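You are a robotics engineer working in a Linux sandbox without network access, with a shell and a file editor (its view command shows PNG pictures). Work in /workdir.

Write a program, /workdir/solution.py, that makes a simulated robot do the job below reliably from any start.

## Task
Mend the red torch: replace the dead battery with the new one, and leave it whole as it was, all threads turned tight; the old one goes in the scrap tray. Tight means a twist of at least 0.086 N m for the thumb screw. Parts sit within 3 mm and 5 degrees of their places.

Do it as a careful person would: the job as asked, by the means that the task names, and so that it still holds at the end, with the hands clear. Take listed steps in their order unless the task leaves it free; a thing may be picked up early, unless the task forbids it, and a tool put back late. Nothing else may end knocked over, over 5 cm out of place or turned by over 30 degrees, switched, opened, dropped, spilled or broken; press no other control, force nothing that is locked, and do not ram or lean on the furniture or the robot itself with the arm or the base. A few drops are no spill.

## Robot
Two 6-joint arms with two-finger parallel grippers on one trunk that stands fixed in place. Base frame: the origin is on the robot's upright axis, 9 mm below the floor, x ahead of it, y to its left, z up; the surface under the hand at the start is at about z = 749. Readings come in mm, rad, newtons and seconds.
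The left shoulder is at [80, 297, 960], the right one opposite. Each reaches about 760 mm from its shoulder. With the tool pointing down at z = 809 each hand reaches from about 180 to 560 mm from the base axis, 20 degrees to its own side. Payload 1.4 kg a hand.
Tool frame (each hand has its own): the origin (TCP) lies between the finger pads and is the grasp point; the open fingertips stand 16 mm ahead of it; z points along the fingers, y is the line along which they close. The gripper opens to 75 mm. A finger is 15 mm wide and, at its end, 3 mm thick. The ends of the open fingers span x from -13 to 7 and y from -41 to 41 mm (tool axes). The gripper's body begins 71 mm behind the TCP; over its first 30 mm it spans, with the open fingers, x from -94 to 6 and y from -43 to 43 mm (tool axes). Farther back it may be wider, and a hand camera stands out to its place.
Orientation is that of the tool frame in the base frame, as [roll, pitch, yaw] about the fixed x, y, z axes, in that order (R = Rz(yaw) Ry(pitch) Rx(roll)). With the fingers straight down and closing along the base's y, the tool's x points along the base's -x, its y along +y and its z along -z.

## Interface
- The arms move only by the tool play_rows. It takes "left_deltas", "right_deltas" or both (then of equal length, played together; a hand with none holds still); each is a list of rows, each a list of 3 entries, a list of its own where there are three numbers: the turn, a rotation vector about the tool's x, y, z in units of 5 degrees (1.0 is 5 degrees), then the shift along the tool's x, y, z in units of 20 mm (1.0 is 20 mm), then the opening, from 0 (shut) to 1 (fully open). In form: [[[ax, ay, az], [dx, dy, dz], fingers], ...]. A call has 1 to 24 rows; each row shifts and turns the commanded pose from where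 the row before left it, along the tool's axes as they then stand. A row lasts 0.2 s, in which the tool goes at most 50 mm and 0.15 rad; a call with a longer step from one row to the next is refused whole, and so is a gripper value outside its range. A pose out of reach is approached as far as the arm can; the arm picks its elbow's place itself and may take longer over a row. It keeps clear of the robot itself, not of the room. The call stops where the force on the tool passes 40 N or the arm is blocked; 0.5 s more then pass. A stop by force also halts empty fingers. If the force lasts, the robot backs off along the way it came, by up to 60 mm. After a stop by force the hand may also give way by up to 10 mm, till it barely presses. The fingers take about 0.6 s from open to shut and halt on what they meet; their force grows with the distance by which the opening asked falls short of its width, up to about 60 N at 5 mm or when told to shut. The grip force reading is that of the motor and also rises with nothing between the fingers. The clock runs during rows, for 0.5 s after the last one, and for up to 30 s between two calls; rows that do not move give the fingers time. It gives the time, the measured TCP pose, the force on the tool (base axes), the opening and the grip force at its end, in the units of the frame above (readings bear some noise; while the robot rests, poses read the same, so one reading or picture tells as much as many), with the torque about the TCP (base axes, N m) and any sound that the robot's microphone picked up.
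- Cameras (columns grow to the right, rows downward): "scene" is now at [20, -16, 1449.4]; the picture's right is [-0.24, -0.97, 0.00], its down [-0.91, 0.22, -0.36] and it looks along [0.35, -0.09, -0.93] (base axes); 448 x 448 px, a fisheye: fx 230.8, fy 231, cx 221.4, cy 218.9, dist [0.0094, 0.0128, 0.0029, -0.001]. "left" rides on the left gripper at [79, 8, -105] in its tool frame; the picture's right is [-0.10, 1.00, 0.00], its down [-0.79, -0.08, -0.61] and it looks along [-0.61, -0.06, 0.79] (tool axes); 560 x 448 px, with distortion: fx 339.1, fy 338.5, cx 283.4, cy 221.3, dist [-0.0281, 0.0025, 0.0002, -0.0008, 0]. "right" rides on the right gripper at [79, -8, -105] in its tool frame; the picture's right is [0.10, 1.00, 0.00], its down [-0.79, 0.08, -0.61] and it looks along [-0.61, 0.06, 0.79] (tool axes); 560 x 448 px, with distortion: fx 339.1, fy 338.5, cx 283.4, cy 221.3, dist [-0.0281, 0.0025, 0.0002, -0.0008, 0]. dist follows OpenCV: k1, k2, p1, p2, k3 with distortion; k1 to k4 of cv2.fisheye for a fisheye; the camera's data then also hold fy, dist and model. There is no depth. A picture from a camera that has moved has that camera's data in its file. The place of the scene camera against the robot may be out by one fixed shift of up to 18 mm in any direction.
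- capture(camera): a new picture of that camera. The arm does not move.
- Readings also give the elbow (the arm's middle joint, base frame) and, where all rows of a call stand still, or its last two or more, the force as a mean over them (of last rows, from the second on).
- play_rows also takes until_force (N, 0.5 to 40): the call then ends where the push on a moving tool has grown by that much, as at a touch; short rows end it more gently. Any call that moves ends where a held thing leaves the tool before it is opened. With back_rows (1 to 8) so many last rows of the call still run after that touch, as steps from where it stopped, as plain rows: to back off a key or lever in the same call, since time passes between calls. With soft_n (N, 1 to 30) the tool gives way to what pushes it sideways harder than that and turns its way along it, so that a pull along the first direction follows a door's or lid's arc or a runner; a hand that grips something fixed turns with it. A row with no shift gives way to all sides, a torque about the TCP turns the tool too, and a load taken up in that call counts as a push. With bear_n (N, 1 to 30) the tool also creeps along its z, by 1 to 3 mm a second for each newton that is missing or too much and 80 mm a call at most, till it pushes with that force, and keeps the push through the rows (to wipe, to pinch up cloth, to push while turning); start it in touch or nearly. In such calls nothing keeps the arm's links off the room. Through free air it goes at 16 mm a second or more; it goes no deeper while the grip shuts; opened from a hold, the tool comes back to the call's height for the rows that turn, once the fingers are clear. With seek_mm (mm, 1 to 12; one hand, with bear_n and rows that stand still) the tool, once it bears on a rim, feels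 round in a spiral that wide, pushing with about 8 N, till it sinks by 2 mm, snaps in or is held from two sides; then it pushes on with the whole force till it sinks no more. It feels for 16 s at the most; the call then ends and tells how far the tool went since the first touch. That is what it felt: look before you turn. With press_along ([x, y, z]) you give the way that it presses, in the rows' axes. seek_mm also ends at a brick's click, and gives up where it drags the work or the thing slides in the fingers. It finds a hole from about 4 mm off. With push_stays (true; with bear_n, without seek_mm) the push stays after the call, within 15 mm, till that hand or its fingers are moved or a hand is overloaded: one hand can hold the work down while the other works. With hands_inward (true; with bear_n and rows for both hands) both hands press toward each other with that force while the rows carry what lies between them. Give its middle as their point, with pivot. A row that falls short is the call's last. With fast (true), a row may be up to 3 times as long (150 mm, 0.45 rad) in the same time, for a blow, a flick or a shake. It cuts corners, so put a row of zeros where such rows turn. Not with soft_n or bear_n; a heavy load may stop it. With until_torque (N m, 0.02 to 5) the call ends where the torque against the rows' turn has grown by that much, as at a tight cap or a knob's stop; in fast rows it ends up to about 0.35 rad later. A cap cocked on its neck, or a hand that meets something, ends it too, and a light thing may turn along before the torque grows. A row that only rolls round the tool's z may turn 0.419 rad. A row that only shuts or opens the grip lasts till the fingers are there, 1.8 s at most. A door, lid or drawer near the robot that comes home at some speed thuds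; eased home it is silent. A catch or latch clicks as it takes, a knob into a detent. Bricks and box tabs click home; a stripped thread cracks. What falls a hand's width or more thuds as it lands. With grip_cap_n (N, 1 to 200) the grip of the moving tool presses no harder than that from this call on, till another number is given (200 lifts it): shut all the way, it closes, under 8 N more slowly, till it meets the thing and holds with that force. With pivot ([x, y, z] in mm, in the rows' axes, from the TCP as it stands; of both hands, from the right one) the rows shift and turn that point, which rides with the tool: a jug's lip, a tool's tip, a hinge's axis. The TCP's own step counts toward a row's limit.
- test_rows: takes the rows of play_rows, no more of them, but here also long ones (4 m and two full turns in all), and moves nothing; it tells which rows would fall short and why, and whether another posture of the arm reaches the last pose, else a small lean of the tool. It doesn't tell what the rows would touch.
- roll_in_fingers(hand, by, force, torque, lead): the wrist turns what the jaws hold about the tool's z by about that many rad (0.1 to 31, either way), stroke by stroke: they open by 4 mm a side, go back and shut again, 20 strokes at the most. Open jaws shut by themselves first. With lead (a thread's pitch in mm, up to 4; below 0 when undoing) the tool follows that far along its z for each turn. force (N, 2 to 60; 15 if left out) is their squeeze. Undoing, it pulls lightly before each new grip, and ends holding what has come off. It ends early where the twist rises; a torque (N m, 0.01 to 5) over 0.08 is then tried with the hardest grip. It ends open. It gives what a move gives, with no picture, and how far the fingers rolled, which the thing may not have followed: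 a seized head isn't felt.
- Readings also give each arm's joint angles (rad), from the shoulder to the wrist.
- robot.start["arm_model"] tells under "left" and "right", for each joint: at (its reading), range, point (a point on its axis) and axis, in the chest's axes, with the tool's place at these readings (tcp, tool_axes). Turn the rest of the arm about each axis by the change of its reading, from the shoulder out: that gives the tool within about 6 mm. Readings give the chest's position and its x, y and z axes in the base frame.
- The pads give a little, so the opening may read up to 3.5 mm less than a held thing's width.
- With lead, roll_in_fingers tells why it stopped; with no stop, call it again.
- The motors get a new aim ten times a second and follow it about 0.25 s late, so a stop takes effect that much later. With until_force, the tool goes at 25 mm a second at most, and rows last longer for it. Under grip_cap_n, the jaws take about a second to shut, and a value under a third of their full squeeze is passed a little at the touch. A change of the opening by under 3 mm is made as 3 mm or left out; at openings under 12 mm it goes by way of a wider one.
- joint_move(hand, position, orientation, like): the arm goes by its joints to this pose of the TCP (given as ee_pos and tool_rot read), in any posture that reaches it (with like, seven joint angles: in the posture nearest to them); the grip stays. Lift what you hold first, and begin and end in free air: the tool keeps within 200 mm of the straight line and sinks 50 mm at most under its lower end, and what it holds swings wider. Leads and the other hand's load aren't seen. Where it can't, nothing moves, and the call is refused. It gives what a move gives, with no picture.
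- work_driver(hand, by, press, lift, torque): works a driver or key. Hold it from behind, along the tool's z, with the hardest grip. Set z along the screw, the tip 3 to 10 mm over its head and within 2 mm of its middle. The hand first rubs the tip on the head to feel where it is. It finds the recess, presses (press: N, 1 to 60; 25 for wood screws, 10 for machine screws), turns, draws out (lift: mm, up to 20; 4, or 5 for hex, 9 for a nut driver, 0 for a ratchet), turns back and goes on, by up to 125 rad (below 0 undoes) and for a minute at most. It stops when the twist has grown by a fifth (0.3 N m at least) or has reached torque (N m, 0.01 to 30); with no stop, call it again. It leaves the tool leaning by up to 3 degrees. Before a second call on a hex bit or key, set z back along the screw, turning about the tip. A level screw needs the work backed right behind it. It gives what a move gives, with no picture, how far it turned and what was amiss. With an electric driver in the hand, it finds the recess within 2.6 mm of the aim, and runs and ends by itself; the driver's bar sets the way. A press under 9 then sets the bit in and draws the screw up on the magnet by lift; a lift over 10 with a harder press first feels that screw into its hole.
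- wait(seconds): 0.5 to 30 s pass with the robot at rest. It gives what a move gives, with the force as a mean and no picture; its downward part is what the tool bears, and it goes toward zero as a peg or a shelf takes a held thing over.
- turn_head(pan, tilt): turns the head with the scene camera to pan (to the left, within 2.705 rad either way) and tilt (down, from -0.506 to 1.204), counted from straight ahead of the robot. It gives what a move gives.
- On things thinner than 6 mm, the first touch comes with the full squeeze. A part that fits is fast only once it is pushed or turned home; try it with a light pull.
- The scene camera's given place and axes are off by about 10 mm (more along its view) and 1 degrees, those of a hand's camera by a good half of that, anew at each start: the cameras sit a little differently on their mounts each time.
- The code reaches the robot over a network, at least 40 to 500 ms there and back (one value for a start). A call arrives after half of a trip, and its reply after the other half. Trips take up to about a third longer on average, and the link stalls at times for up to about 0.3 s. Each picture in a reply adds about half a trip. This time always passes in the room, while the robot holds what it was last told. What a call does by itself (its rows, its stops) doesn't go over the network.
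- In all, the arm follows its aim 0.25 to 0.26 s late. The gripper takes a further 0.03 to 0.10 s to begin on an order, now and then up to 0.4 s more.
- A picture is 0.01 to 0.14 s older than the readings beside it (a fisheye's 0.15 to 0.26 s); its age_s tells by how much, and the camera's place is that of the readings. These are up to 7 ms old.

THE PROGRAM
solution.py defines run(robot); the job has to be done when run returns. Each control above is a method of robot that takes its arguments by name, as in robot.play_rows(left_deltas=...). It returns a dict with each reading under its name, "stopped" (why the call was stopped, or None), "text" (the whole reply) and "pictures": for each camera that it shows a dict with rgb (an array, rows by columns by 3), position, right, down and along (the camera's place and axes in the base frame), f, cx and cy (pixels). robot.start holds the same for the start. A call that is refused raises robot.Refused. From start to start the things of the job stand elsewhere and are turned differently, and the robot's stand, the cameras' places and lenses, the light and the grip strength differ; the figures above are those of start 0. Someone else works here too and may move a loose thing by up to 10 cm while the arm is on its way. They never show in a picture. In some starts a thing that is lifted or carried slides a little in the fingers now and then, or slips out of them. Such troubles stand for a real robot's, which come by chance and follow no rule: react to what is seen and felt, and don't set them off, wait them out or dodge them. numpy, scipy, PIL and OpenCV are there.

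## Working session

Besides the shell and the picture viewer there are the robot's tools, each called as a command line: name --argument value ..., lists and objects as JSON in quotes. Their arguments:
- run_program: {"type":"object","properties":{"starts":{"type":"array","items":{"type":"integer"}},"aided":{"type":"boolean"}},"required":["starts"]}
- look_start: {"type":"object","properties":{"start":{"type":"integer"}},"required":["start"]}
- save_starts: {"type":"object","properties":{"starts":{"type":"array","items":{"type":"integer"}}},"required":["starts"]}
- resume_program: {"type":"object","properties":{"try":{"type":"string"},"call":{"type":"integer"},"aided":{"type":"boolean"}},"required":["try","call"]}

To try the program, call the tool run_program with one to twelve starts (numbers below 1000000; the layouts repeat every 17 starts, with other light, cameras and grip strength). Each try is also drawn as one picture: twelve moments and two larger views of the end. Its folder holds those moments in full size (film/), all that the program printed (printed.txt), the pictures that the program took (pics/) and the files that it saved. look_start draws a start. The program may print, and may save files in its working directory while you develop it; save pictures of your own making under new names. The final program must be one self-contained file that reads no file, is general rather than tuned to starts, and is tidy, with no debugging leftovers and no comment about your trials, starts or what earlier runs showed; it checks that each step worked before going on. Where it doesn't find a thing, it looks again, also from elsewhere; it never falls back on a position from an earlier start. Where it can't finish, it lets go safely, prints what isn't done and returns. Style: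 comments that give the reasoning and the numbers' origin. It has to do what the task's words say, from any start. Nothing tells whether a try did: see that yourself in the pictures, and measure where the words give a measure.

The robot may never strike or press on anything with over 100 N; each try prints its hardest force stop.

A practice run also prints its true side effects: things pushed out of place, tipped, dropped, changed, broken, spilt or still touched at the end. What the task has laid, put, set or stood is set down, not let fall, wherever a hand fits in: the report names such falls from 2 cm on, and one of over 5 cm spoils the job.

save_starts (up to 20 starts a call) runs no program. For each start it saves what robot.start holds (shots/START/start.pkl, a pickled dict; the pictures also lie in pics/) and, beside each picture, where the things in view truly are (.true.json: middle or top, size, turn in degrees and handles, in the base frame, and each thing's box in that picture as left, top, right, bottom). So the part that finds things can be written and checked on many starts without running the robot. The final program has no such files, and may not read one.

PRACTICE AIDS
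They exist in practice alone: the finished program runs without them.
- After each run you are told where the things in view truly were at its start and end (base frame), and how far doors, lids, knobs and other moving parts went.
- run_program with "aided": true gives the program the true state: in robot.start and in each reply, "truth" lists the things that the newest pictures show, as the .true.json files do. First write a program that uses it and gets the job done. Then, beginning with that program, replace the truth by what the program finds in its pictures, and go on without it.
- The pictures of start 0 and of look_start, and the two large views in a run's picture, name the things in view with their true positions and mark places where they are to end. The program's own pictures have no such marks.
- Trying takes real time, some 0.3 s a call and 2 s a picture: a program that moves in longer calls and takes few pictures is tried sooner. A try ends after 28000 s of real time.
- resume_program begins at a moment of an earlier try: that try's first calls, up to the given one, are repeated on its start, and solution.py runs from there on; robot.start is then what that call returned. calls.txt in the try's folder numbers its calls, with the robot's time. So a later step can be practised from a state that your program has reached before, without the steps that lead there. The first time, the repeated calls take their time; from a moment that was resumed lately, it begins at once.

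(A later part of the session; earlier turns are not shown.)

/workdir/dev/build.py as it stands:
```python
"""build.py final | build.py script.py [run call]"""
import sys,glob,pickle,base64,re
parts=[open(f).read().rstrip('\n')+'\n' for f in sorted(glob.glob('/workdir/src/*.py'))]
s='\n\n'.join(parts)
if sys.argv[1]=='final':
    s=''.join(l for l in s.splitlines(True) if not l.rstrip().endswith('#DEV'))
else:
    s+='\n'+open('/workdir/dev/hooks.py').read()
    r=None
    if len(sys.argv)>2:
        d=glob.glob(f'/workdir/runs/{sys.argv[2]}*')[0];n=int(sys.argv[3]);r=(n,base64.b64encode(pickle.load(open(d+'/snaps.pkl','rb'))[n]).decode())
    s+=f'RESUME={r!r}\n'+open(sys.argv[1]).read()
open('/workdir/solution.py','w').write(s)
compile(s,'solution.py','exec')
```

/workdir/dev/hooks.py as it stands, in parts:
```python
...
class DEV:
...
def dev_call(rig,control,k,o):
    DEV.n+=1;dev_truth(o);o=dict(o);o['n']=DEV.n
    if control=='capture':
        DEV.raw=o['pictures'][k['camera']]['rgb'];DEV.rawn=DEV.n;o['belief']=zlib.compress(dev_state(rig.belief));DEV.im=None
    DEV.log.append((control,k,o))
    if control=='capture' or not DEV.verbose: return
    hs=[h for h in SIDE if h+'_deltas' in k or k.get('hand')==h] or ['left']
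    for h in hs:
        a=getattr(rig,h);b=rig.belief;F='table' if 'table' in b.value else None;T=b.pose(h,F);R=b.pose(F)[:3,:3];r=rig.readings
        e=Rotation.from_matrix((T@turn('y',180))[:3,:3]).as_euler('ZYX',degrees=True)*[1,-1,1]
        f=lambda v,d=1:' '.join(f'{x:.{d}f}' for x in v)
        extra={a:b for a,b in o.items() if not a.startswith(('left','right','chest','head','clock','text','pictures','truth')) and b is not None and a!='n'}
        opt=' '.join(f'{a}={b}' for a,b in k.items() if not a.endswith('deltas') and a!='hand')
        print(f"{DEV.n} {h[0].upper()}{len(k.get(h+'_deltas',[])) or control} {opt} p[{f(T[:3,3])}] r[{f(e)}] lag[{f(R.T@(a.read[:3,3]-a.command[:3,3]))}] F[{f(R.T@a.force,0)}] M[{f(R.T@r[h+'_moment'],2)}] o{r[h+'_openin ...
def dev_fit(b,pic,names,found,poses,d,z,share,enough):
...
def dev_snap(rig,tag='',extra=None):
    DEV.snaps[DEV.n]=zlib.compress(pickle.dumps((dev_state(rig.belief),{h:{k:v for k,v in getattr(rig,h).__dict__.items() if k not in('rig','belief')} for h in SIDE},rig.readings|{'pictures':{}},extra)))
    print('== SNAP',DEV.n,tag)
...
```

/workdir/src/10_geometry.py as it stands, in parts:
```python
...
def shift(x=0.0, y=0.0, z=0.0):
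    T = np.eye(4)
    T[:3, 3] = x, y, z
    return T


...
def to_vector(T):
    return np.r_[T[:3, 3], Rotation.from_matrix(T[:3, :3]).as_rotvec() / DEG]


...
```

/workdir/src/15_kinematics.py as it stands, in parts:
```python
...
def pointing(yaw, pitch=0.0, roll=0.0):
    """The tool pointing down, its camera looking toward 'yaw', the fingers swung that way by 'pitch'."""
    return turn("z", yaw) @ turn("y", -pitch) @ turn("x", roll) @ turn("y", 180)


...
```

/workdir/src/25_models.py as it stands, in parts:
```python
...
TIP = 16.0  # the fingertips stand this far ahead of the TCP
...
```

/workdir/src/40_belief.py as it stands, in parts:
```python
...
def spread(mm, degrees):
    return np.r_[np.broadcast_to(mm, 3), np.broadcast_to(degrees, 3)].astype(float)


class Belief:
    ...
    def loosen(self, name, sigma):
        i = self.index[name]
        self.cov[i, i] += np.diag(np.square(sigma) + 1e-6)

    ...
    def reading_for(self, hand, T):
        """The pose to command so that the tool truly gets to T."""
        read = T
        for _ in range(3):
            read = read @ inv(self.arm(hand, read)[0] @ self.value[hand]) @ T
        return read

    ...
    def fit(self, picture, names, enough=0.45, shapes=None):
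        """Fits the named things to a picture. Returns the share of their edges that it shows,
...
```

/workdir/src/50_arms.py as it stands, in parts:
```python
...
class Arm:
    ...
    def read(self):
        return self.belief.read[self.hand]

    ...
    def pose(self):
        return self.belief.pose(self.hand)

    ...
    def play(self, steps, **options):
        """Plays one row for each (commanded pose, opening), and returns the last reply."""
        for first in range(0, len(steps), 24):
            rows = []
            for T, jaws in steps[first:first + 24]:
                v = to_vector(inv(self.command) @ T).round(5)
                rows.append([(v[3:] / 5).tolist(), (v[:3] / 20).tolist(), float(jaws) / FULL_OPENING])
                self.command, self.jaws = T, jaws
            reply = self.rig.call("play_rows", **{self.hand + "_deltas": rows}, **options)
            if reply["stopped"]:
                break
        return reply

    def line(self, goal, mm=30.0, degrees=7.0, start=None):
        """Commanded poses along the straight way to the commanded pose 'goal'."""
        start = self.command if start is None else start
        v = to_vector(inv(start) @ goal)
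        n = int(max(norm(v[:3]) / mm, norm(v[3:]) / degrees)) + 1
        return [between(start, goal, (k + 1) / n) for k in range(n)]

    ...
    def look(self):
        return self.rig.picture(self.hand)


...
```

resume_program --try "runs/005_start0" --call 14 --aided true

```text
start 0: the program crashed; ended at 92 s after 31 calls; force stops 0; side effects: none; picture: runs/006_start0/film.png
truly, at the start (base frame, mm): new battery middle [600.0, -52.0, 764.0], turned -117.0 degrees; case cover middle [442.0, 164.0, 809.0], turned -51.0 degrees; grip clip middle [456.0, 222.0, 793.0], turned -51.0 degrees; thumb screw middle [366.0, 234.0, 808.0], turned -51.0 degrees; scrap tray top [459.0, -76.0, 753.0], turned -51.0 degrees; torch body middle [442.0, 164.0, 786.0], turned -51.0 degrees; scrap tray middle [459.0, -76.0, 762.0], turned -51.0 degrees; leaflet middle [694.0, 335.0, 882.0], turned -57.0 degrees; brown mailer right lid wing middle [196.0, 575.0, 751.0], turned to 0.0 degrees (shut 90.0, open 0.0)
truly, at the end (base frame, mm): new battery middle [600.0, -52.0, 764.0], turned -117.0 degrees; case cover middle [442.0, 164.0, 809.0], turned -50.0 degrees; grip clip middle [456.0, 222.0, 793.0], turned -50.0 degrees; thumb screw middle [366.0, 233.0, 809.0], turned -51.0 degrees; thumb screw middle [457.0, 124.0, 808.0], turned -50.0 degrees; scrap tray top [459.0, -76.0, 753.0], turned -51.0 degrees; torch body middle [442.0, 164.0, 786.0], turned -50.0 degrees; scrap tray middle [459.0, -76.0, 762.0], turned -51.0 degrees; leaflet middle [694.0, 335.0, 882.0], turned -57.0 degrees
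truly, parts that move: brown mailer right lid wing turns from 90 (shut) to 0 (open) degrees: 0 at the start, 0 to 0 on the way, 0 at the end
] M[-0.05 0.03 0.01] o16.8 g21.1 
33 L24  p[-100.2 -1.6 88.3] r[129.9 -0.2 0.2] lag[0.8 -0.3 -0.4] F[2 2 1] M[-0.03 0.04 -0.07] o16.8 g21.0 
34 L2  p[-100.4 -1.8 88.4] r[129.9 -0.2 0.2] lag[0.5 -0.5 -0.3] F[1 1 -0] M[0.04 -0.02 -0.03] o31.8 g0.1 
== SNAP 34 
35 L24  p[-102.7 0.1 87.1] r[-49.8 0.2 -0.5] lag[-0.3 -0.4 -0.8] F[5 3 -1] M[-0.02 0.07 0.07] o31.8 g0.0 
   seen 0.84 [ 0.27 -0.56 40.11 -0.18  0.19 -0.17] [-101.83    0.02   -4.      0.01    0.1    -0.  ] [([366.0, 233.0, 809.0], 129.0, 0), ([457.0, 124.0, 808.0], -50.0, 0)]
37 L1  p[-103.1 0.2 87.5] r[-49.8 -0.0 -0.7] lag[-1.3 -0.9 -1.7] F[-0 0 -1] M[0.00 -0.03 0.04] o31.8 g0.0 
38 L1  p[-101.0 0.9 89.5] r[-50.2 0.0 0.2] lag[-0.2 -0.7 -0.7] F[2 2 0] M[-0.03 0.05 0.05] o31.8 g0.1 
39 L1  p[-100.9 1.4 89.3] r[-50.5 0.1 0.2] lag[0.8 0.1 0.2] F[1 -0 -1] M[0.00 0.00 -0.01] o31.8 g0.0 
40 L1  p[-103.2 0.5 89.1] r[-50.4 0.0 -0.3] lag[-0.5 -0.1 0.8] F[-0 -0 -0] M[0.03 -0.01 -0.03] o31.8 g0.0 
41 L1  p[-103.0 -0.0 88.4] r[-49.9 0.0 -0.4] lag[-1.4 -0.8 0.7] F[-1 -0 1] M[-0.01 0.01 -0.04] o31.8 g0.0 
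42 L2 grip_cap_n=25 p[-101.7 0.9 88.9] r[-49.9 0.2 -0.2] lag[-0.2 0.1 1.2] F[0 0 0] M[-0.02 0.05 0.03] o16.6 g21.1 
43 L24  p[-99.6 -2.4 89.3] r[129.6 0.1 0.2] lag[1.3 -1.6 0.0] F[5 5 -1] M[-0.10 0.11 -0.07] o16.6 g21.1 
44 L2  p[-100.2 -2.7 88.8] r[129.9 0.1 0.5] lag[0.6 -2.0 -0.5] F[-1 -1 -3] M[0.02 -0.03 -0.02] o31.6 g0.1 
== SNAP 44 
== SNAP 44 end
Traceback (most recent call last):
  File "solution.py", line 881, in run
    main(rig,rig.belief,rig.left,rig.right)
    ~~~~^^^^^^^^^^^^^^^^^^^^^^^^^^^^^^^^^^^
  File "solution.py", line 893, in main
    L.play([(b.reading_for('left',G(a,0,p)),32) for a in np.linspace(20 if i==0 else a1,a0,24)])
    ~~~~~~^^^^^^^^^^^^^^^^^^^^^^^^^^^^^^^^^^^^^^^^^^^^^^^^^^^^^^^^^^^^^^^^^^^^^^^^^^^^^^^^^^^^^^
  File "solution.py", line 734, in play
    reply = self.rig.call("play_rows", **{self.hand + "_deltas": rows}, **options)
  File "solution.py", line 791, in call
    reply = getattr(self.robot, control)(**arguments)
Refused: row 1 steps farther than a row can; nothing moved
```

```bash
cd /workdir; ls runs; cat runs/006*/printed.txt | cut -c1-230 | head -36; head -20 runs/006*/calls.txt | tail -8
```

```text
002_start1
003_start0
004_start0
005_start0
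006_start0
15 L24  p[-103.2 1.3 86.0] r[-49.7 0.1 -0.5] lag[-0.6 -0.2 -1.3] F[1 1 -1] M[-0.01 0.05 0.05] o31.6 g0.0 
   seen 0.79 [-0.17 -0.46 40.01 -0.2   0.05 -0.25] [-101.92   -0.01   -5.05   -0.      0.04    0.  ] [([366.0, 234.0, 808.0], -51.0, 0), ([456.0, 124.0, 808.0], -51.0, 0)]
17 L1  p[-102.7 0.9 86.7] r[-50.3 0.1 -0.2] lag[-0.6 -0.2 -1.7] F[4 3 -1] M[0.01 0.02 -0.08] o31.6 g0.1 
18 L2 grip_cap_n=25 p[-102.7 1.1 86.9] r[-50.4 0.3 0.1] lag[-0.6 -0.0 -1.5] F[-1 -1 0] M[0.01 -0.02 0.05] o16.8 g22.0 
19 L24  p[-100.5 -0.6 87.5] r[129.3 -0.3 0.2] lag[1.1 0.1 -0.6] F[5 4 -1] M[0.04 0.05 -0.10] o16.8 g21.0 
20 L2  p[-100.6 -0.8 87.3] r[129.4 -0.3 0.2] lag[0.9 -0.1 -0.8] F[2 1 -0] M[0.01 -0.03 -0.06] o31.8 g0.0 
== SNAP 20 
21 L24  p[-104.4 1.4 85.8] r[-49.9 0.2 -0.6] lag[-1.8 0.5 -1.3] F[-3 -2 -1] M[0.06 -0.06 0.05] o31.8 g0.0 
   seen 0.77 [-0.01 -0.4  40.03 -0.23  0.09 -0.23] [-101.89   -0.     -4.7     0.01    0.05    0.  ] [([366.0, 234.0, 808.0], 129.0, 0), ([457.0, 124.0, 808.0], -51.0, 0)]
23 L1  p[-101.8 1.2 87.3] r[-50.4 0.4 0.0] lag[-0.9 0.7 -1.5] F[-0 0 -1] M[-0.01 -0.01 0.02] o31.8 g0.1 
24 L2 grip_cap_n=25 p[-102.0 0.9 88.5] r[-50.4 0.1 0.1] lag[-1.1 0.3 -0.3] F[1 -0 -0] M[0.02 -0.07 0.01] o16.6 g24.2 
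25 L24  p[-100.6 -1.5 88.5] r[129.6 0.1 0.3] lag[0.4 -0.8 0.3] F[2 2 2] M[0.01 -0.06 -0.08] o16.6 g22.7 
26 L2  p[-101.0 -1.1 88.2] r[129.6 -0.1 0.3] lag[0.0 -0.4 -0.0] F[0 -1 -0] M[0.06 0.01 0.03] o31.6 g0.0 
== SNAP 26 
27 L24  p[-103.4 1.2 87.4] r[-49.9 -0.1 -0.4] lag[-0.9 0.2 -0.1] F[5 3 -1] M[-0.03 -0.02 0.06] o31.6 g0.1 
   seen 0.78 [ 0.01 -0.59 40.07 -0.22  0.12 -0.05] [-101.86    0.02   -4.4    -0.03    0.1     0.  ] [([366.0, 233.0, 809.0], -50.0, 0), ([456.0, 124.0, 808.0], -50.0, 0)]
29 L1  p[-101.0 -0.3 86.9] r[-50.3 0.3 -0.3] lag[0.6 -0.7 -1.2] F[4 3 -1] M[-0.02 0.04 0.09] o31.6 g0.1 
30 L1  p[-101.9 1.1 87.9] r[-50.3 0.3 -0.2] lag[1.2 -0.0 -1.1] F[1 1 -1] M[-0.03 -0.00 0.02] o31.6 g0.0 
31 L1  p[-102.5 0.4 88.1] r[-49.8 -0.0 -0.1] lag[1.2 -0.2 -1.0] F[1 1 -1] M[-0.03 -0.02 -0.03] o31.6 g0.0 
32 L2 grip_cap_n=25 p[-102.5 0.7 88.1] r[-49.7 0.0 0.2] lag[1.1 0.1 -1.0] F[2 -0 2] M[-0.05 0.03 0.01] o16.8 g21.1 
33 L24  p[-100.2 -1.6 88.3] r[129.9 -0.2 0.2] lag[0.8 -0.3 -0.4] F[2 2 1] M[-0.03 0.04 -0.07] o16.8 g21.0 
34 L2  p[-100.4 -1.8 88.4] r[129.9 -0.2 0.2] lag[0.5 -0.5 -0.3] F[1 1 -0] M[0.04 -0.02 -0.03] o31.8 g0.1 
== SNAP 34 
35 L24  p[-102.7 0.1 87.1] r[-49.8 0.2 -0.5] lag[-0.3 -0.4 -0.8] F[5 3 -1] M[-0.02 0.07 0.07] o31.8 g0.0 
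   seen 0.84 [ 0.27 -0.56 40.11 -0.18  0.19 -0.17] [-101.83    0.02   -4.      0.01    0.1    -0.  ] [([366.0, 233.0, 809.0], 129.0, 0), ([457.0, 124.0, 808.0], -50.0, 0)]
37 L1  p[-103.1 0.2 87.5] r[-49.8 -0.0 -0.7] lag[-1.3 -0.9 -1.7] F[-0 0 -1] M[0.00 -0.03 0.04] o31.8 g0.0 
38 L1  p[-101.0 0.9 89.5] r[-50.2 0.0 0.2] lag[-0.2 -0.7 -0.7] F[2 2 0] M[-0.03 0.05 0.05] o31.8 g0.1 
39 L1  p[-100.9 1.4 89.3] r[-50.5 0.1 0.2] lag[0.8 0.1 0.2] F[1 -0 -1] M[0.00 0.00 -0.01] o31.8 g0.0 
40 L1  p[-103.2 0.5 89.1] r[-50.4 0.0 -0.3] lag[-0.5 -0.1 0.8] F[-0 -0 -0] M[0.03 -0.01 -0.03] o31.8 g0.0 
41 L1  p[-103.0 -0.0 88.4] r[-49.9 0.0 -0.4] lag[-1.4 -0.8 0.7] F[-1 -0 1] M[-0.01 0.01 -0.04] o31.8 g0.0 
42 L2 grip_cap_n=25 p[-101.7 0.9 88.9] r[-49.9 0.2 -0.2] lag[-0.2 0.1 1.2] F[0 0 0] M[-0.02 0.05 0.03] o16.6 g21.1 
43 L24  p[-99.6 -2.4 89.3] r[129.6 0.1 0.2] lag[1.3 -1.6 0.0] F[5 5 -1] M[-0.10 0.11 -0.07] o16.6 g21.1 
44 L2  p[-100.2 -2.7 88.8] r[129.9 0.1 0.5] lag[0.6 -2.0 -0.5] F[-1 -1 -3] M[0.02 -0.03 -0.02] o31.6 g0.1 
== SNAP 44 
== SNAP 44 end
Traceback (most recent call last):
13 21.2 s play_rows
14 21.5 s capture
15 27.2 s play_rows
16 27.5 s capture
17 28.8 s play_rows
18 30.9 s play_rows
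19 36.5 s play_rows
20 37.8 s play_rows
```

```bash
cd /workdir && python3 - <<'E'
f='src/50_arms.py';s=open(f).read()
s=s.replace('''        """Plays one row for each (commanded pose, opening), and returns the last reply."""
''','''        """Plays rows through a list of (commanded pose, opening), and returns the last reply."""
        mm, degrees = (140, 25) if options.get("fast") else (48, 8.5)  # just under a row's limits
        starts = [self.command] + [T for T, _ in steps]
        steps = [(P, jaws) for start, (T, jaws) in zip(starts, steps) for P in self.line(T, mm, degrees, start)]
''')
open(f,'w').write(s)
f='dev/hooks.py';s=open(f).read()
s=s.replace("""print(f"{DEV.n} {h[0].upper()}""","""print(f"{DEV.n} t{r['clock']:.0f}/{time.time()-DEV.t0:.0f} {h[0].upper()}""").replace("out='.'","out='.'; t0=time.time()")
open(f,'w').write(s)
E
cat dev/x0.py > dev/x.py; cat >> dev/x.py <<'E'
def see(rig,b,L,s):
    b.loosen('body',spread([2,1,.1],[.5,.1,.5]));b.loosen(s,spread([.1,.1,1.5],[.2,.2,0]))
    DEV.verbose=False;pic=L.look();sh=b.fit(pic,['cover','body','cradle','clip',s]);DEV.verbose=True
    print('   seen',round(sh,2),to_vector(b.value['body']),to_vector(b.value[s]),[(t['centre'],t['yaw'],t['tilt']) for t in rig.readings['truth'] if t['name']=='thumb screw'][:1])
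def main(rig,b,L,R):
    s='screw0'
    G=lambda a,z=0,p=0: b.pose('body')@shift(*b.value[s][:3,3])@shift(0,0,z+41)@pointing(a,p)@shift(1,0,-(TIP-4))
    a0,a1=-55,135
    for i in range(14):
        p=0 if i<6 else 15
        n=(16,12,9)[i%3]
        L.play([(b.reading_for('left',G(a,1,p)),30) for a in np.linspace(a1,a0,n+1)[1:]],fast=True)
        if i%2==0: see(rig,b,L,s)
        L.play([(L.command,0)]+[(b.reading_for('left',G(a,(a-a0)/360*.7,p)),0) for a in np.linspace(a0,a1,n+1)[1:]],fast=True)
        L.play([(L.command,30)])
        dev_snap(rig,'',DEV.torch)
    see(rig,b,L,s)
E
python3 dev/build.py dev/x.py 006 44
```

```text
(no output)
```

resume_program --try "runs/006_start0" --call 44 --aided true

```text
start 0: the program ran to its end; ended at 211 s after 50 calls; force stops 0; side effects: none; picture: runs/007_start0/film.png
truly, at the start (base frame, mm): new battery middle [600.0, -52.0, 764.0], turned -117.0 degrees; case cover middle [442.0, 164.0, 809.0], turned -51.0 degrees; grip clip middle [456.0, 222.0, 793.0], turned -51.0 degrees; thumb screw middle [366.0, 234.0, 808.0], turned -51.0 degrees; scrap tray top [459.0, -76.0, 753.0], turned -51.0 degrees; torch body middle [442.0, 164.0, 786.0], turned -51.0 degrees; scrap tray middle [459.0, -76.0, 762.0], turned -51.0 degrees; leaflet middle [694.0, 335.0, 882.0], turned -57.0 degrees; brown mailer right lid wing middle [196.0, 575.0, 751.0], turned to 0.0 degrees (shut 90.0, open 0.0)
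truly, at the end (base frame, mm): new battery middle [600.0, -52.0, 764.0], turned -117.0 degrees; case cover middle [441.0, 164.0, 809.0], turned -51.0 degrees; grip clip middle [455.0, 222.0, 793.0], turned -51.0 degrees; thumb screw middle [365.0, 234.0, 811.0], turned -123.0 degrees; thumb screw middle [456.0, 124.0, 808.0], turned -51.0 degrees; scrap tray top [459.0, -76.0, 753.0], turned -51.0 degrees; torch body middle [441.0, 164.0, 786.0], turned -51.0 degrees; brown mailer right inner wall middle [126.0, 402.0, 751.0], turned to -0.0 degrees (shut 90.0, open 0.0); scrap tray middle [459.0, -76.0, 762.0], turned -51.0 degrees; leaflet middle [694.0, 335.0, 882.0], turned -57.0 degrees; brown mailer right wall top middle [104.0, 429.0, 751.0], turned to -0.0 degrees (shut 90.0, open 0.0); brown mailer right outer wall middle [82.0, 456.0, 751.0], turned to -0.0 degrees (shut 90.0, open 0.0); brown mailer right back ear middle [137.0, 517.0, 751.0], turned to 0.0 degrees (shut 90.0, open 0.0)
truly, parts that move: brown mailer right lid wing turns from 90 (shut) to 0 (open) degrees: 0 at the start, 0 to 0 on the way, 0 at the end; brown mailer right inner wall turns from 90 (shut) to 0 (open) degrees: -0 at the start, -0 to -0 on the way, -0 at the end; brown mailer right wall top turns from 90 (shut) to 0 (open) degrees: -0 at the start, -0 to -0 on the way, -0 at the end; brown mailer right outer wall turns from 90 (shut) to 0 (open) degrees: -0 at the start, -0 to -0 on the way, -0 at the end; brown mailer right back ear turns from 90 (shut) to 0 (open) degrees: 0 at the start, 0 to 0 on the way, 0 at the end
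r[153.6 13.8 4.0] lag[1.7 2.3 4.3] F[-2 -2 -1] M[0.03 -0.06 -0.06] o16.6 g23.2 
76 t166/173 L1  p[-98.8 -1.0 95.7] r[154.0 14.3 4.3] lag[-0.4 2.1 4.4] F[-1 -2 1] M[-0.03 -0.09 -0.00] o29.6 g0.1 
== SNAP 76 
77 t170/175 L16 fast=True p[-110.4 4.9 94.8] r[-33.5 15.4 -4.6] lag[-5.4 1.0 2.6] F[0 -0 -1] M[0.05 0.05 0.04] o29.6 g0.1 
78 t175/184 L17 fast=True p[-94.9 -0.8 95.7] r[153.7 13.8 4.2] lag[3.9 1.9 3.8] F[-2 -3 0] M[0.05 -0.00 -0.05] o16.6 g22.0 
79 t176/186 L1  p[-97.7 0.5 95.9] r[153.9 14.2 4.5] lag[1.1 3.2 4.0] F[-1 -0 -0] M[-0.06 -0.08 -0.03] o29.6 g0.0 
== SNAP 79 
80 t179/188 L12 fast=True p[-108.7 3.9 95.5] r[-33.3 15.2 -4.7] lag[-3.7 -0.1 3.3] F[-4 -4 -0] M[0.03 0.01 0.05] o29.6 g0.0 
   seen 0.8 [-0.58 -0.57 39.93 -0.6   0.19  0.03] [-101.85   -0.04   -1.41    0.04   -0.29    0.  ] [([365.0, 234.0, 811.0], -155.0, 0)]
82 t184/196 L13 fast=True p[-96.4 -0.6 95.5] r[153.8 14.0 4.3] lag[2.2 2.6 4.1] F[-3 -3 1] M[0.09 -0.06 -0.07] o16.6 g22.9 
83 t184/197 L1  p[-98.0 -0.1 94.1] r[153.9 14.4 4.1] lag[0.6 3.1 2.6] F[-1 0 0] M[-0.04 -0.03 -0.03] o29.6 g0.1 
== SNAP 83 
84 t187/199 L9 fast=True p[-107.9 3.7 95.1] r[-33.2 15.2 -4.7] lag[-2.9 0.3 3.0] F[-1 -3 -1] M[0.06 0.01 0.13] o29.6 g0.0 
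85 t191/206 L10 fast=True p[-96.2 -1.5 95.9] r[153.8 13.9 4.5] lag[2.5 1.8 4.1] F[-3 -3 1] M[0.03 -0.01 -0.08] o16.6 g22.8 
86 t192/208 L1  p[-98.3 0.1 95.4] r[153.9 14.3 4.2] lag[0.4 3.4 3.6] F[-1 0 -0] M[-0.02 -0.09 0.03] o29.6 g0.0 
== SNAP 86 
87 t196/210 L16 fast=True p[-108.0 3.8 94.4] r[-33.3 15.6 -4.7] lag[-3.0 0.5 2.3] F[2 2 -1] M[0.04 0.07 0.06] o29.6 g0.2 
   seen 0.79 [-0.57 -0.54 39.89 -0.7   0.15  0.04] [-101.85   -0.03   -1.33    0.07   -0.41   -0.  ] [([365.0, 234.0, 811.0], -139.0, 0)]
89 t201/222 L17 fast=True p[-97.1 -0.7 94.6] r[153.9 13.9 4.1] lag[1.6 2.7 3.0] F[-3 -5 -0] M[0.11 -0.07 -0.02] o16.6 g23.3 
90 t202/224 L1  p[-97.8 -1.4 94.9] r[153.6 14.0 4.6] lag[1.0 2.0 3.2] F[-0 -2 -0] M[-0.01 -0.08 0.02] o29.6 g0.1 
== SNAP 90 
91 t205/225 L12 fast=True p[-108.8 2.5 94.4] r[-33.1 15.4 -4.6] lag[-3.8 -1.0 2.4] F[-3 -4 1] M[0.01 0.02 0.02] o29.6 g0.0 
92 t209/233 L13 fast=True p[-96.8 -0.8 95.3] r[153.7 13.7 4.5] lag[2.0 2.4 3.5] F[-1 -3 0] M[0.07 -0.01 -0.03] o16.6 g22.6 
93 t210/235 L1  p[-98.3 -0.5 95.3] r[153.9 14.4 4.6] lag[0.5 2.6 3.4] F[-0 -1 -1] M[-0.02 -0.04 -0.02] o29.6 g0.0 
== SNAP 93 
   seen 0.8 [-0.65 -0.75 39.88 -0.29  0.26 -0.01] [-101.82   -0.05   -1.87    0.13   -0.35   -0.  ] [([365.0, 234.0, 811.0], -123.0, 0)]
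== SNAP 94 end
```

```bash
cd /workdir; grep -v SNAP runs/007*/printed.txt | cut -c1-200 | head -36
```

```text
45 t93/82 L22 fast=True p[-101.0 0.4 88.7] r[162.2 1.1 4.7] lag[2.3 3.6 0.3] F[1 1 -1] M[-0.01 0.06 0.00] o31.6 g0.0 
   seen 0.88 [ 0.43  0.17 40.11 -0.59  0.2   0.35] [-101.84   -0.03   -4.35    0.09    0.1     0.  ] [([366.0, 233.0, 809.0], -51.0, 0)]
47 t96/85 L17 fast=True p[-101.4 0.5 88.7] r[162.5 1.1 4.2] lag[-1.4 1.5 -0.9] F[1 1 1] M[0.05 -0.05 0.01] o17.2 g22.7 
48 t97/87 L1  p[-101.4 0.6 88.7] r[162.5 1.1 4.3] lag[-1.4 1.7 -0.9] F[1 0 0] M[0.02 -0.02 0.03] o30.0 g0.1 
49 t100/88 L12 fast=True p[-104.0 1.7 90.8] r[-27.0 -0.4 -4.5] lag[-1.9 0.3 0.5] F[2 1 0] M[-0.01 -0.02 0.05] o30.0 g0.0 
50 t104/96 L13 fast=True p[-98.1 1.4 90.9] r[162.6 0.2 4.3] lag[1.8 2.4 1.4] F[4 3 -1] M[0.08 -0.03 0.00] o17.0 g22.1 
51 t105/98 L1  p[-99.4 1.2 90.1] r[162.5 0.3 4.6] lag[0.5 2.2 0.6] F[1 1 -1] M[-0.02 -0.07 0.01] o30.0 g0.0 
52 t108/99 L9 fast=True p[-104.7 3.3 91.2] r[-27.0 -0.2 -4.5] lag[-2.6 2.2 0.9] F[-1 -1 -0] M[0.00 -0.04 0.04] o30.0 g0.1 
   seen 0.89 [ 0.26 -0.26 40.08 -0.27  0.25 -0.14] [-101.83   -0.04   -3.46    0.09    0.09    0.  ] [([367.0, 234.0, 810.0], 143.0, 0)]
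54 t112/106 L10 fast=True p[-98.0 1.2 91.8] r[161.9 -0.1 4.1] lag[2.0 2.0 1.4] F[5 3 -0] M[0.06 0.06 -0.05] o16.8 g22.7 
55 t113/108 L1  p[-100.2 0.9 91.2] r[162.1 0.7 4.4] lag[-0.2 1.7 0.7] F[-1 -1 -0] M[0.01 -0.07 0.01] o29.8 g0.1 
56 t117/110 L16 fast=True p[-103.2 2.5 91.5] r[-27.3 -0.4 -4.4] lag[-1.0 1.2 0.2] F[4 4 -1] M[-0.03 0.01 0.07] o29.8 g0.0 
57 t122/118 L17 fast=True p[-99.0 1.3 91.3] r[162.1 0.3 4.2] lag[1.0 2.1 0.8] F[1 2 -1] M[0.09 -0.09 -0.07] o17.0 g22.6 
58 t123/120 L1  p[-100.8 0.6 91.1] r[162.0 0.5 4.5] lag[-0.8 1.4 0.6] F[1 1 -1] M[0.02 -0.10 0.03] o30.0 g0.0 
59 t126/121 L12 fast=True p[-104.1 2.2 92.9] r[-27.3 -0.4 -4.5] lag[-1.9 0.8 1.6] F[4 3 -1] M[-0.01 -0.00 0.09] o30.0 g0.1 
   seen 0.89 [ 0.17 -0.4  40.06 -0.22  0.33 -0.29] [-101.82   -0.03   -2.55    0.02    0.06    0.  ] [([367.0, 234.0, 810.0], 160.0, 0)]
61 t131/129 L13 fast=True p[-98.5 1.5 92.7] r[161.5 0.3 4.2] lag[1.4 2.4 1.1] F[4 3 0] M[0.00 -0.03 -0.10] o16.8 g22.2 
62 t132/131 L1  p[-99.8 1.6 92.3] r[161.7 0.9 4.2] lag[0.1 2.5 0.7] F[1 1 -0] M[-0.02 -0.10 -0.03] o29.8 g0.0 
63 t135/132 L9 fast=True p[-104.5 2.8 93.7] r[-27.7 -0.7 -4.4] lag[-2.3 1.4 1.4] F[3 2 -0] M[0.03 0.02 0.05] o29.8 g0.0 
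64 t138/138 L10 fast=True p[-98.7 0.9 93.4] r[162.0 0.1 4.2] lag[1.3 1.6 2.0] F[-1 -4 -0] M[0.11 -0.03 -0.09] o16.8 g22.2 
65 t139/140 L1  p[-100.8 1.1 93.7] r[161.9 0.7 4.1] lag[-0.7 1.8 2.2] F[2 2 -0] M[-0.02 -0.09 0.02] o29.8 g0.1 
66 t143/142 L16 fast=True p[-108.3 2.9 94.9] r[-26.5 14.5 -4.3] lag[-4.1 -0.9 3.5] F[-2 -3 -1] M[0.05 0.03 0.07] o29.8 g0.1 
   seen 0.85 [-0.71 -0.32 40.04 -0.49  0.28 -0.32] [-101.8    -0.04   -2.04    0.05   -0.02    0.  ] [([366.0, 234.0, 811.0], 177.0, 0)]
68 t149/152 L17 fast=True p[-96.8 -0.4 94.7] r[153.7 14.3 3.9] lag[2.0 2.1 3.5] F[-0 -1 -0] M[0.09 -0.06 -0.02] o16.6 g22.6 
69 t150/153 L1  p[-98.3 -0.6 94.2] r[153.5 14.5 4.5] lag[0.5 1.9 2.9] F[-1 -1 0] M[-0.01 -0.09 -0.02] o29.6 g0.1 
70 t153/155 L12 fast=True p[-109.1 4.1 94.2] r[-33.8 15.1 -4.5] lag[-4.1 -0.1 2.5] F[-3 -4 0] M[0.03 -0.01 0.05] o29.6 g0.0 
71 t157/161 L13 fast=True p[-95.8 -0.4 95.6] r[153.5 14.2 4.2] lag[2.9 2.0 4.2] F[3 3 -1] M[0.00 -0.08 -0.05] o16.6 g23.1 
72 t158/163 L1  p[-99.1 -0.0 95.0] r[153.8 14.6 4.5] lag[-0.4 2.4 3.5] F[1 0 -0] M[-0.08 -0.08 -0.00] o29.6 g0.0 
73 t161/164 L9 fast=True p[-107.7 5.0 94.9] r[-33.7 15.4 -4.5] lag[-2.8 0.9 3.2] F[-3 -4 -0] M[0.09 0.02 0.07] o29.6 g0.0 
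   seen 0.8 [-0.72 -0.28 39.98 -0.52  0.24 -0.17] [-101.84   -0.05   -1.52    0.07   -0.21    0.  ] [([366.0, 234.0, 811.0], -174.0, 0)]
75 t165/172 L10 fast=True p[-96.8 -0.7 95.5] r[153.6 13.8 4.0] lag[1.7 2.3 4.3] F[-2 -2 -1] M[0.03 -0.06 -0.06] o16.6 g23.2 
76 t166/173 L1  p[-98.8 -1.0 95.7] r[154.0 14.3 4.3] lag[-0.4 2.1 4.4] F[-1 -2 1] M[-0.03 -0.09 -0.00] o29.6 g0.1 
77 t170/175 L16 fast=True p[-110.4 4.9 94.8] r[-33.5 15.4 -4.6] lag[-5.4 1.0 2.6] F[0 -0 -1] M[0.05 0.05 0.04] o29.6 g0.1 
78 t175/184 L17 fast=True p[-94.9 -0.8 95.7] r[153.7 13.8 4.2] lag[3.9 1.9 3.8] F[-2 -3 0] M[0.05 -0.00 -0.05] o16.6 g22.0 
79 t176/186 L1  p[-97.7 0.5 95.9] r[153.9 14.2 4.5] lag[1.1 3.2 4.0] F[-1 -0 -0] M[-0.06 -0.08 -0.03] o29.6 g0.0 
80 t179/188 L12 fast=True p[-108.7 3.9 95.5] r[-33.3 15.2 -4.7] lag[-3.7 -0.1 3.3] F[-4 -4 -0] M[0.03 0.01 0.05] o29.6 g0.0 
```

```bash
cd /workdir && ls -la . src dev runs && wc -l src/*.py dev/*.py
```

```text
.:
total 136
drwxr-xr-x  8 agent agent   4096 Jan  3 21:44 .
drwxr-xr-x 22 root  root    4096 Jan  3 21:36 ..
drwxr-xr-x  2 agent agent   4096 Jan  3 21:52 dev
drwxr-xr-x  2 agent agent   4096 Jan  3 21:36 pics
drwxr-xr-x  8 agent agent   4096 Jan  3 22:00 runs
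drwxr-xr-x 19 agent agent   4096 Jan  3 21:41 shots
-rw-r--r--  1 agent agent 104152 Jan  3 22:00 solution.py
drwxr-xr-x  2 agent agent   4096 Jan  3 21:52 src
drwxr-xr-x  3 agent agent   4096 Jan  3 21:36 start0

dev:
total 21356
drwxr-xr-x 2 agent agent    4096 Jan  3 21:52 .
drwxr-xr-x 8 agent agent    4096 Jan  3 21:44 ..
-rw-r--r-- 1 agent agent    6184 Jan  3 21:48 ba.py
-rw-r--r-- 1 agent agent     665 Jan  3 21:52 build.py
-rw-r--r-- 1 agent agent     662 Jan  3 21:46 cmdchk.py
-rw-r--r-- 1 agent agent    1264 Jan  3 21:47 f0.py
-rw-r--r-- 1 agent agent    2782 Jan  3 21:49 fit_grip.py
-rw-r--r-- 1 agent agent    1347 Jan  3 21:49 fit_torch.py
-rw-r--r-- 1 agent agent    1050 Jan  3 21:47 grid.py
-rw-r--r-- 1 agent agent    7209 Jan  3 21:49 grip.json
-rw-r--r-- 1 agent agent    4170 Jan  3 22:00 hooks.py
-rw-r--r-- 1 agent agent    1495 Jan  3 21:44 kin0.py
-rw-r--r-- 1 agent agent     381 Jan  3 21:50 kin1.py
-rw-r--r-- 1 agent agent    2432 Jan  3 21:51 kin2.py
-rw-r--r-- 1 agent agent    1748 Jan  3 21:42 lib0.py
-rw-r--r-- 1 agent agent    3327 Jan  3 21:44 lib1.py
-rw-r--r-- 1 agent agent     839 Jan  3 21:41 list.py
-rw-r--r-- 1 agent agent 3375830 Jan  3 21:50 m.png
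-rw-r--r-- 1 agent agent 2247296 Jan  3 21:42 m2.png
-rw-r--r-- 1 agent agent 3061876 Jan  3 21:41 m_left0.png
-rw-r--r-- 1 agent agent 2626283 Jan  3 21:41 m_left1.png
-rw-r--r-- 1 agent agent 2918517 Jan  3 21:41 m_right0.png
-rw-r--r-- 1 agent agent 2705700 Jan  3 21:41 m_right1.png
-rw-r--r-- 1 agent agent 2483300 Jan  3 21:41 m_scene0.png
-rw-r--r-- 1 agent agent 2314781 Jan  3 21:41 m_scene1.png
-rw-r--r-- 1 agent agent    2583 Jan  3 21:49 models.py
-rw-r--r-- 1 agent agent    1061 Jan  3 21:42 mont.py
-rw-r--r-- 1 agent agent    1052 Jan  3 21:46 ov0.py
-rw-r--r-- 1 agent agent    8656 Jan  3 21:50 torch.json
-rw-r--r-- 1 agent agent    2320 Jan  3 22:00 x.py
-rw-r--r-- 1 agent agent    1336 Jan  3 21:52 x0.py

runs:
total 32
drwxr-xr-x 8 agent agent 4096 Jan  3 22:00 .
drwxr-xr-x 8 agent agent 4096 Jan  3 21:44 ..
drwxr-xr-x 3 agent agent 4096 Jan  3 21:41 002_start1
drwxr-xr-x 4 agent agent 4096 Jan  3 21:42 003_start0
drwxr-xr-x 4 agent agent 4096 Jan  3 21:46 004_start0
drwxr-xr-x 4 agent agent 4096 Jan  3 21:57 005_start0
drwxr-xr-x 4 agent agent 4096 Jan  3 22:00 006_start0
drwxr-xr-x 4 agent agent 4096 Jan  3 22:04 007_start0

src:
total 60
drwxr-xr-x 2 agent agent  4096 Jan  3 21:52 .
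drwxr-xr-x 8 agent agent  4096 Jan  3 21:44 ..
-rw-r--r-- 1 agent agent  1684 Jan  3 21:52 10_geometry.py
-rw-r--r-- 1 agent agent  2863 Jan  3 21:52 15_kinematics.py
-rw-r--r-- 1 agent agent  4373 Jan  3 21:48 20_shapes.py
-rw-r--r-- 1 agent agent  4035 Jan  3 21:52 25_models.py
-rw-r--r-- 1 agent agent 10758 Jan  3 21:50 30_pictures.py
-rw-r--r-- 1 agent agent  9447 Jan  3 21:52 40_belief.py
-rw-r--r-- 1 agent agent  5093 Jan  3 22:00 50_arms.py
   75 src/10_geometry.py
   59 src/15_kinematics.py
   92 src/20_shapes.py
   70 src/25_models.py
  184 src/30_pictures.py
  187 src/40_belief.py
  123 src/50_arms.py
  113 dev/ba.py
   14 dev/build.py
   14 dev/cmdchk.py
   22 dev/f0.py
   42 dev/fit_grip.py
   20 dev/fit_torch.py
   15 dev/grid.py
   56 dev/hooks.py
   32 dev/kin0.py
    7 dev/kin1.py
   40 dev/kin2.py
   38 dev/lib0.py
   72 dev/lib1.py
   15 dev/list.py
   38 dev/models.py
   17 dev/mont.py
   21 dev/ov0.py
   42 dev/x.py
   25 dev/x0.py
 1433 total
```

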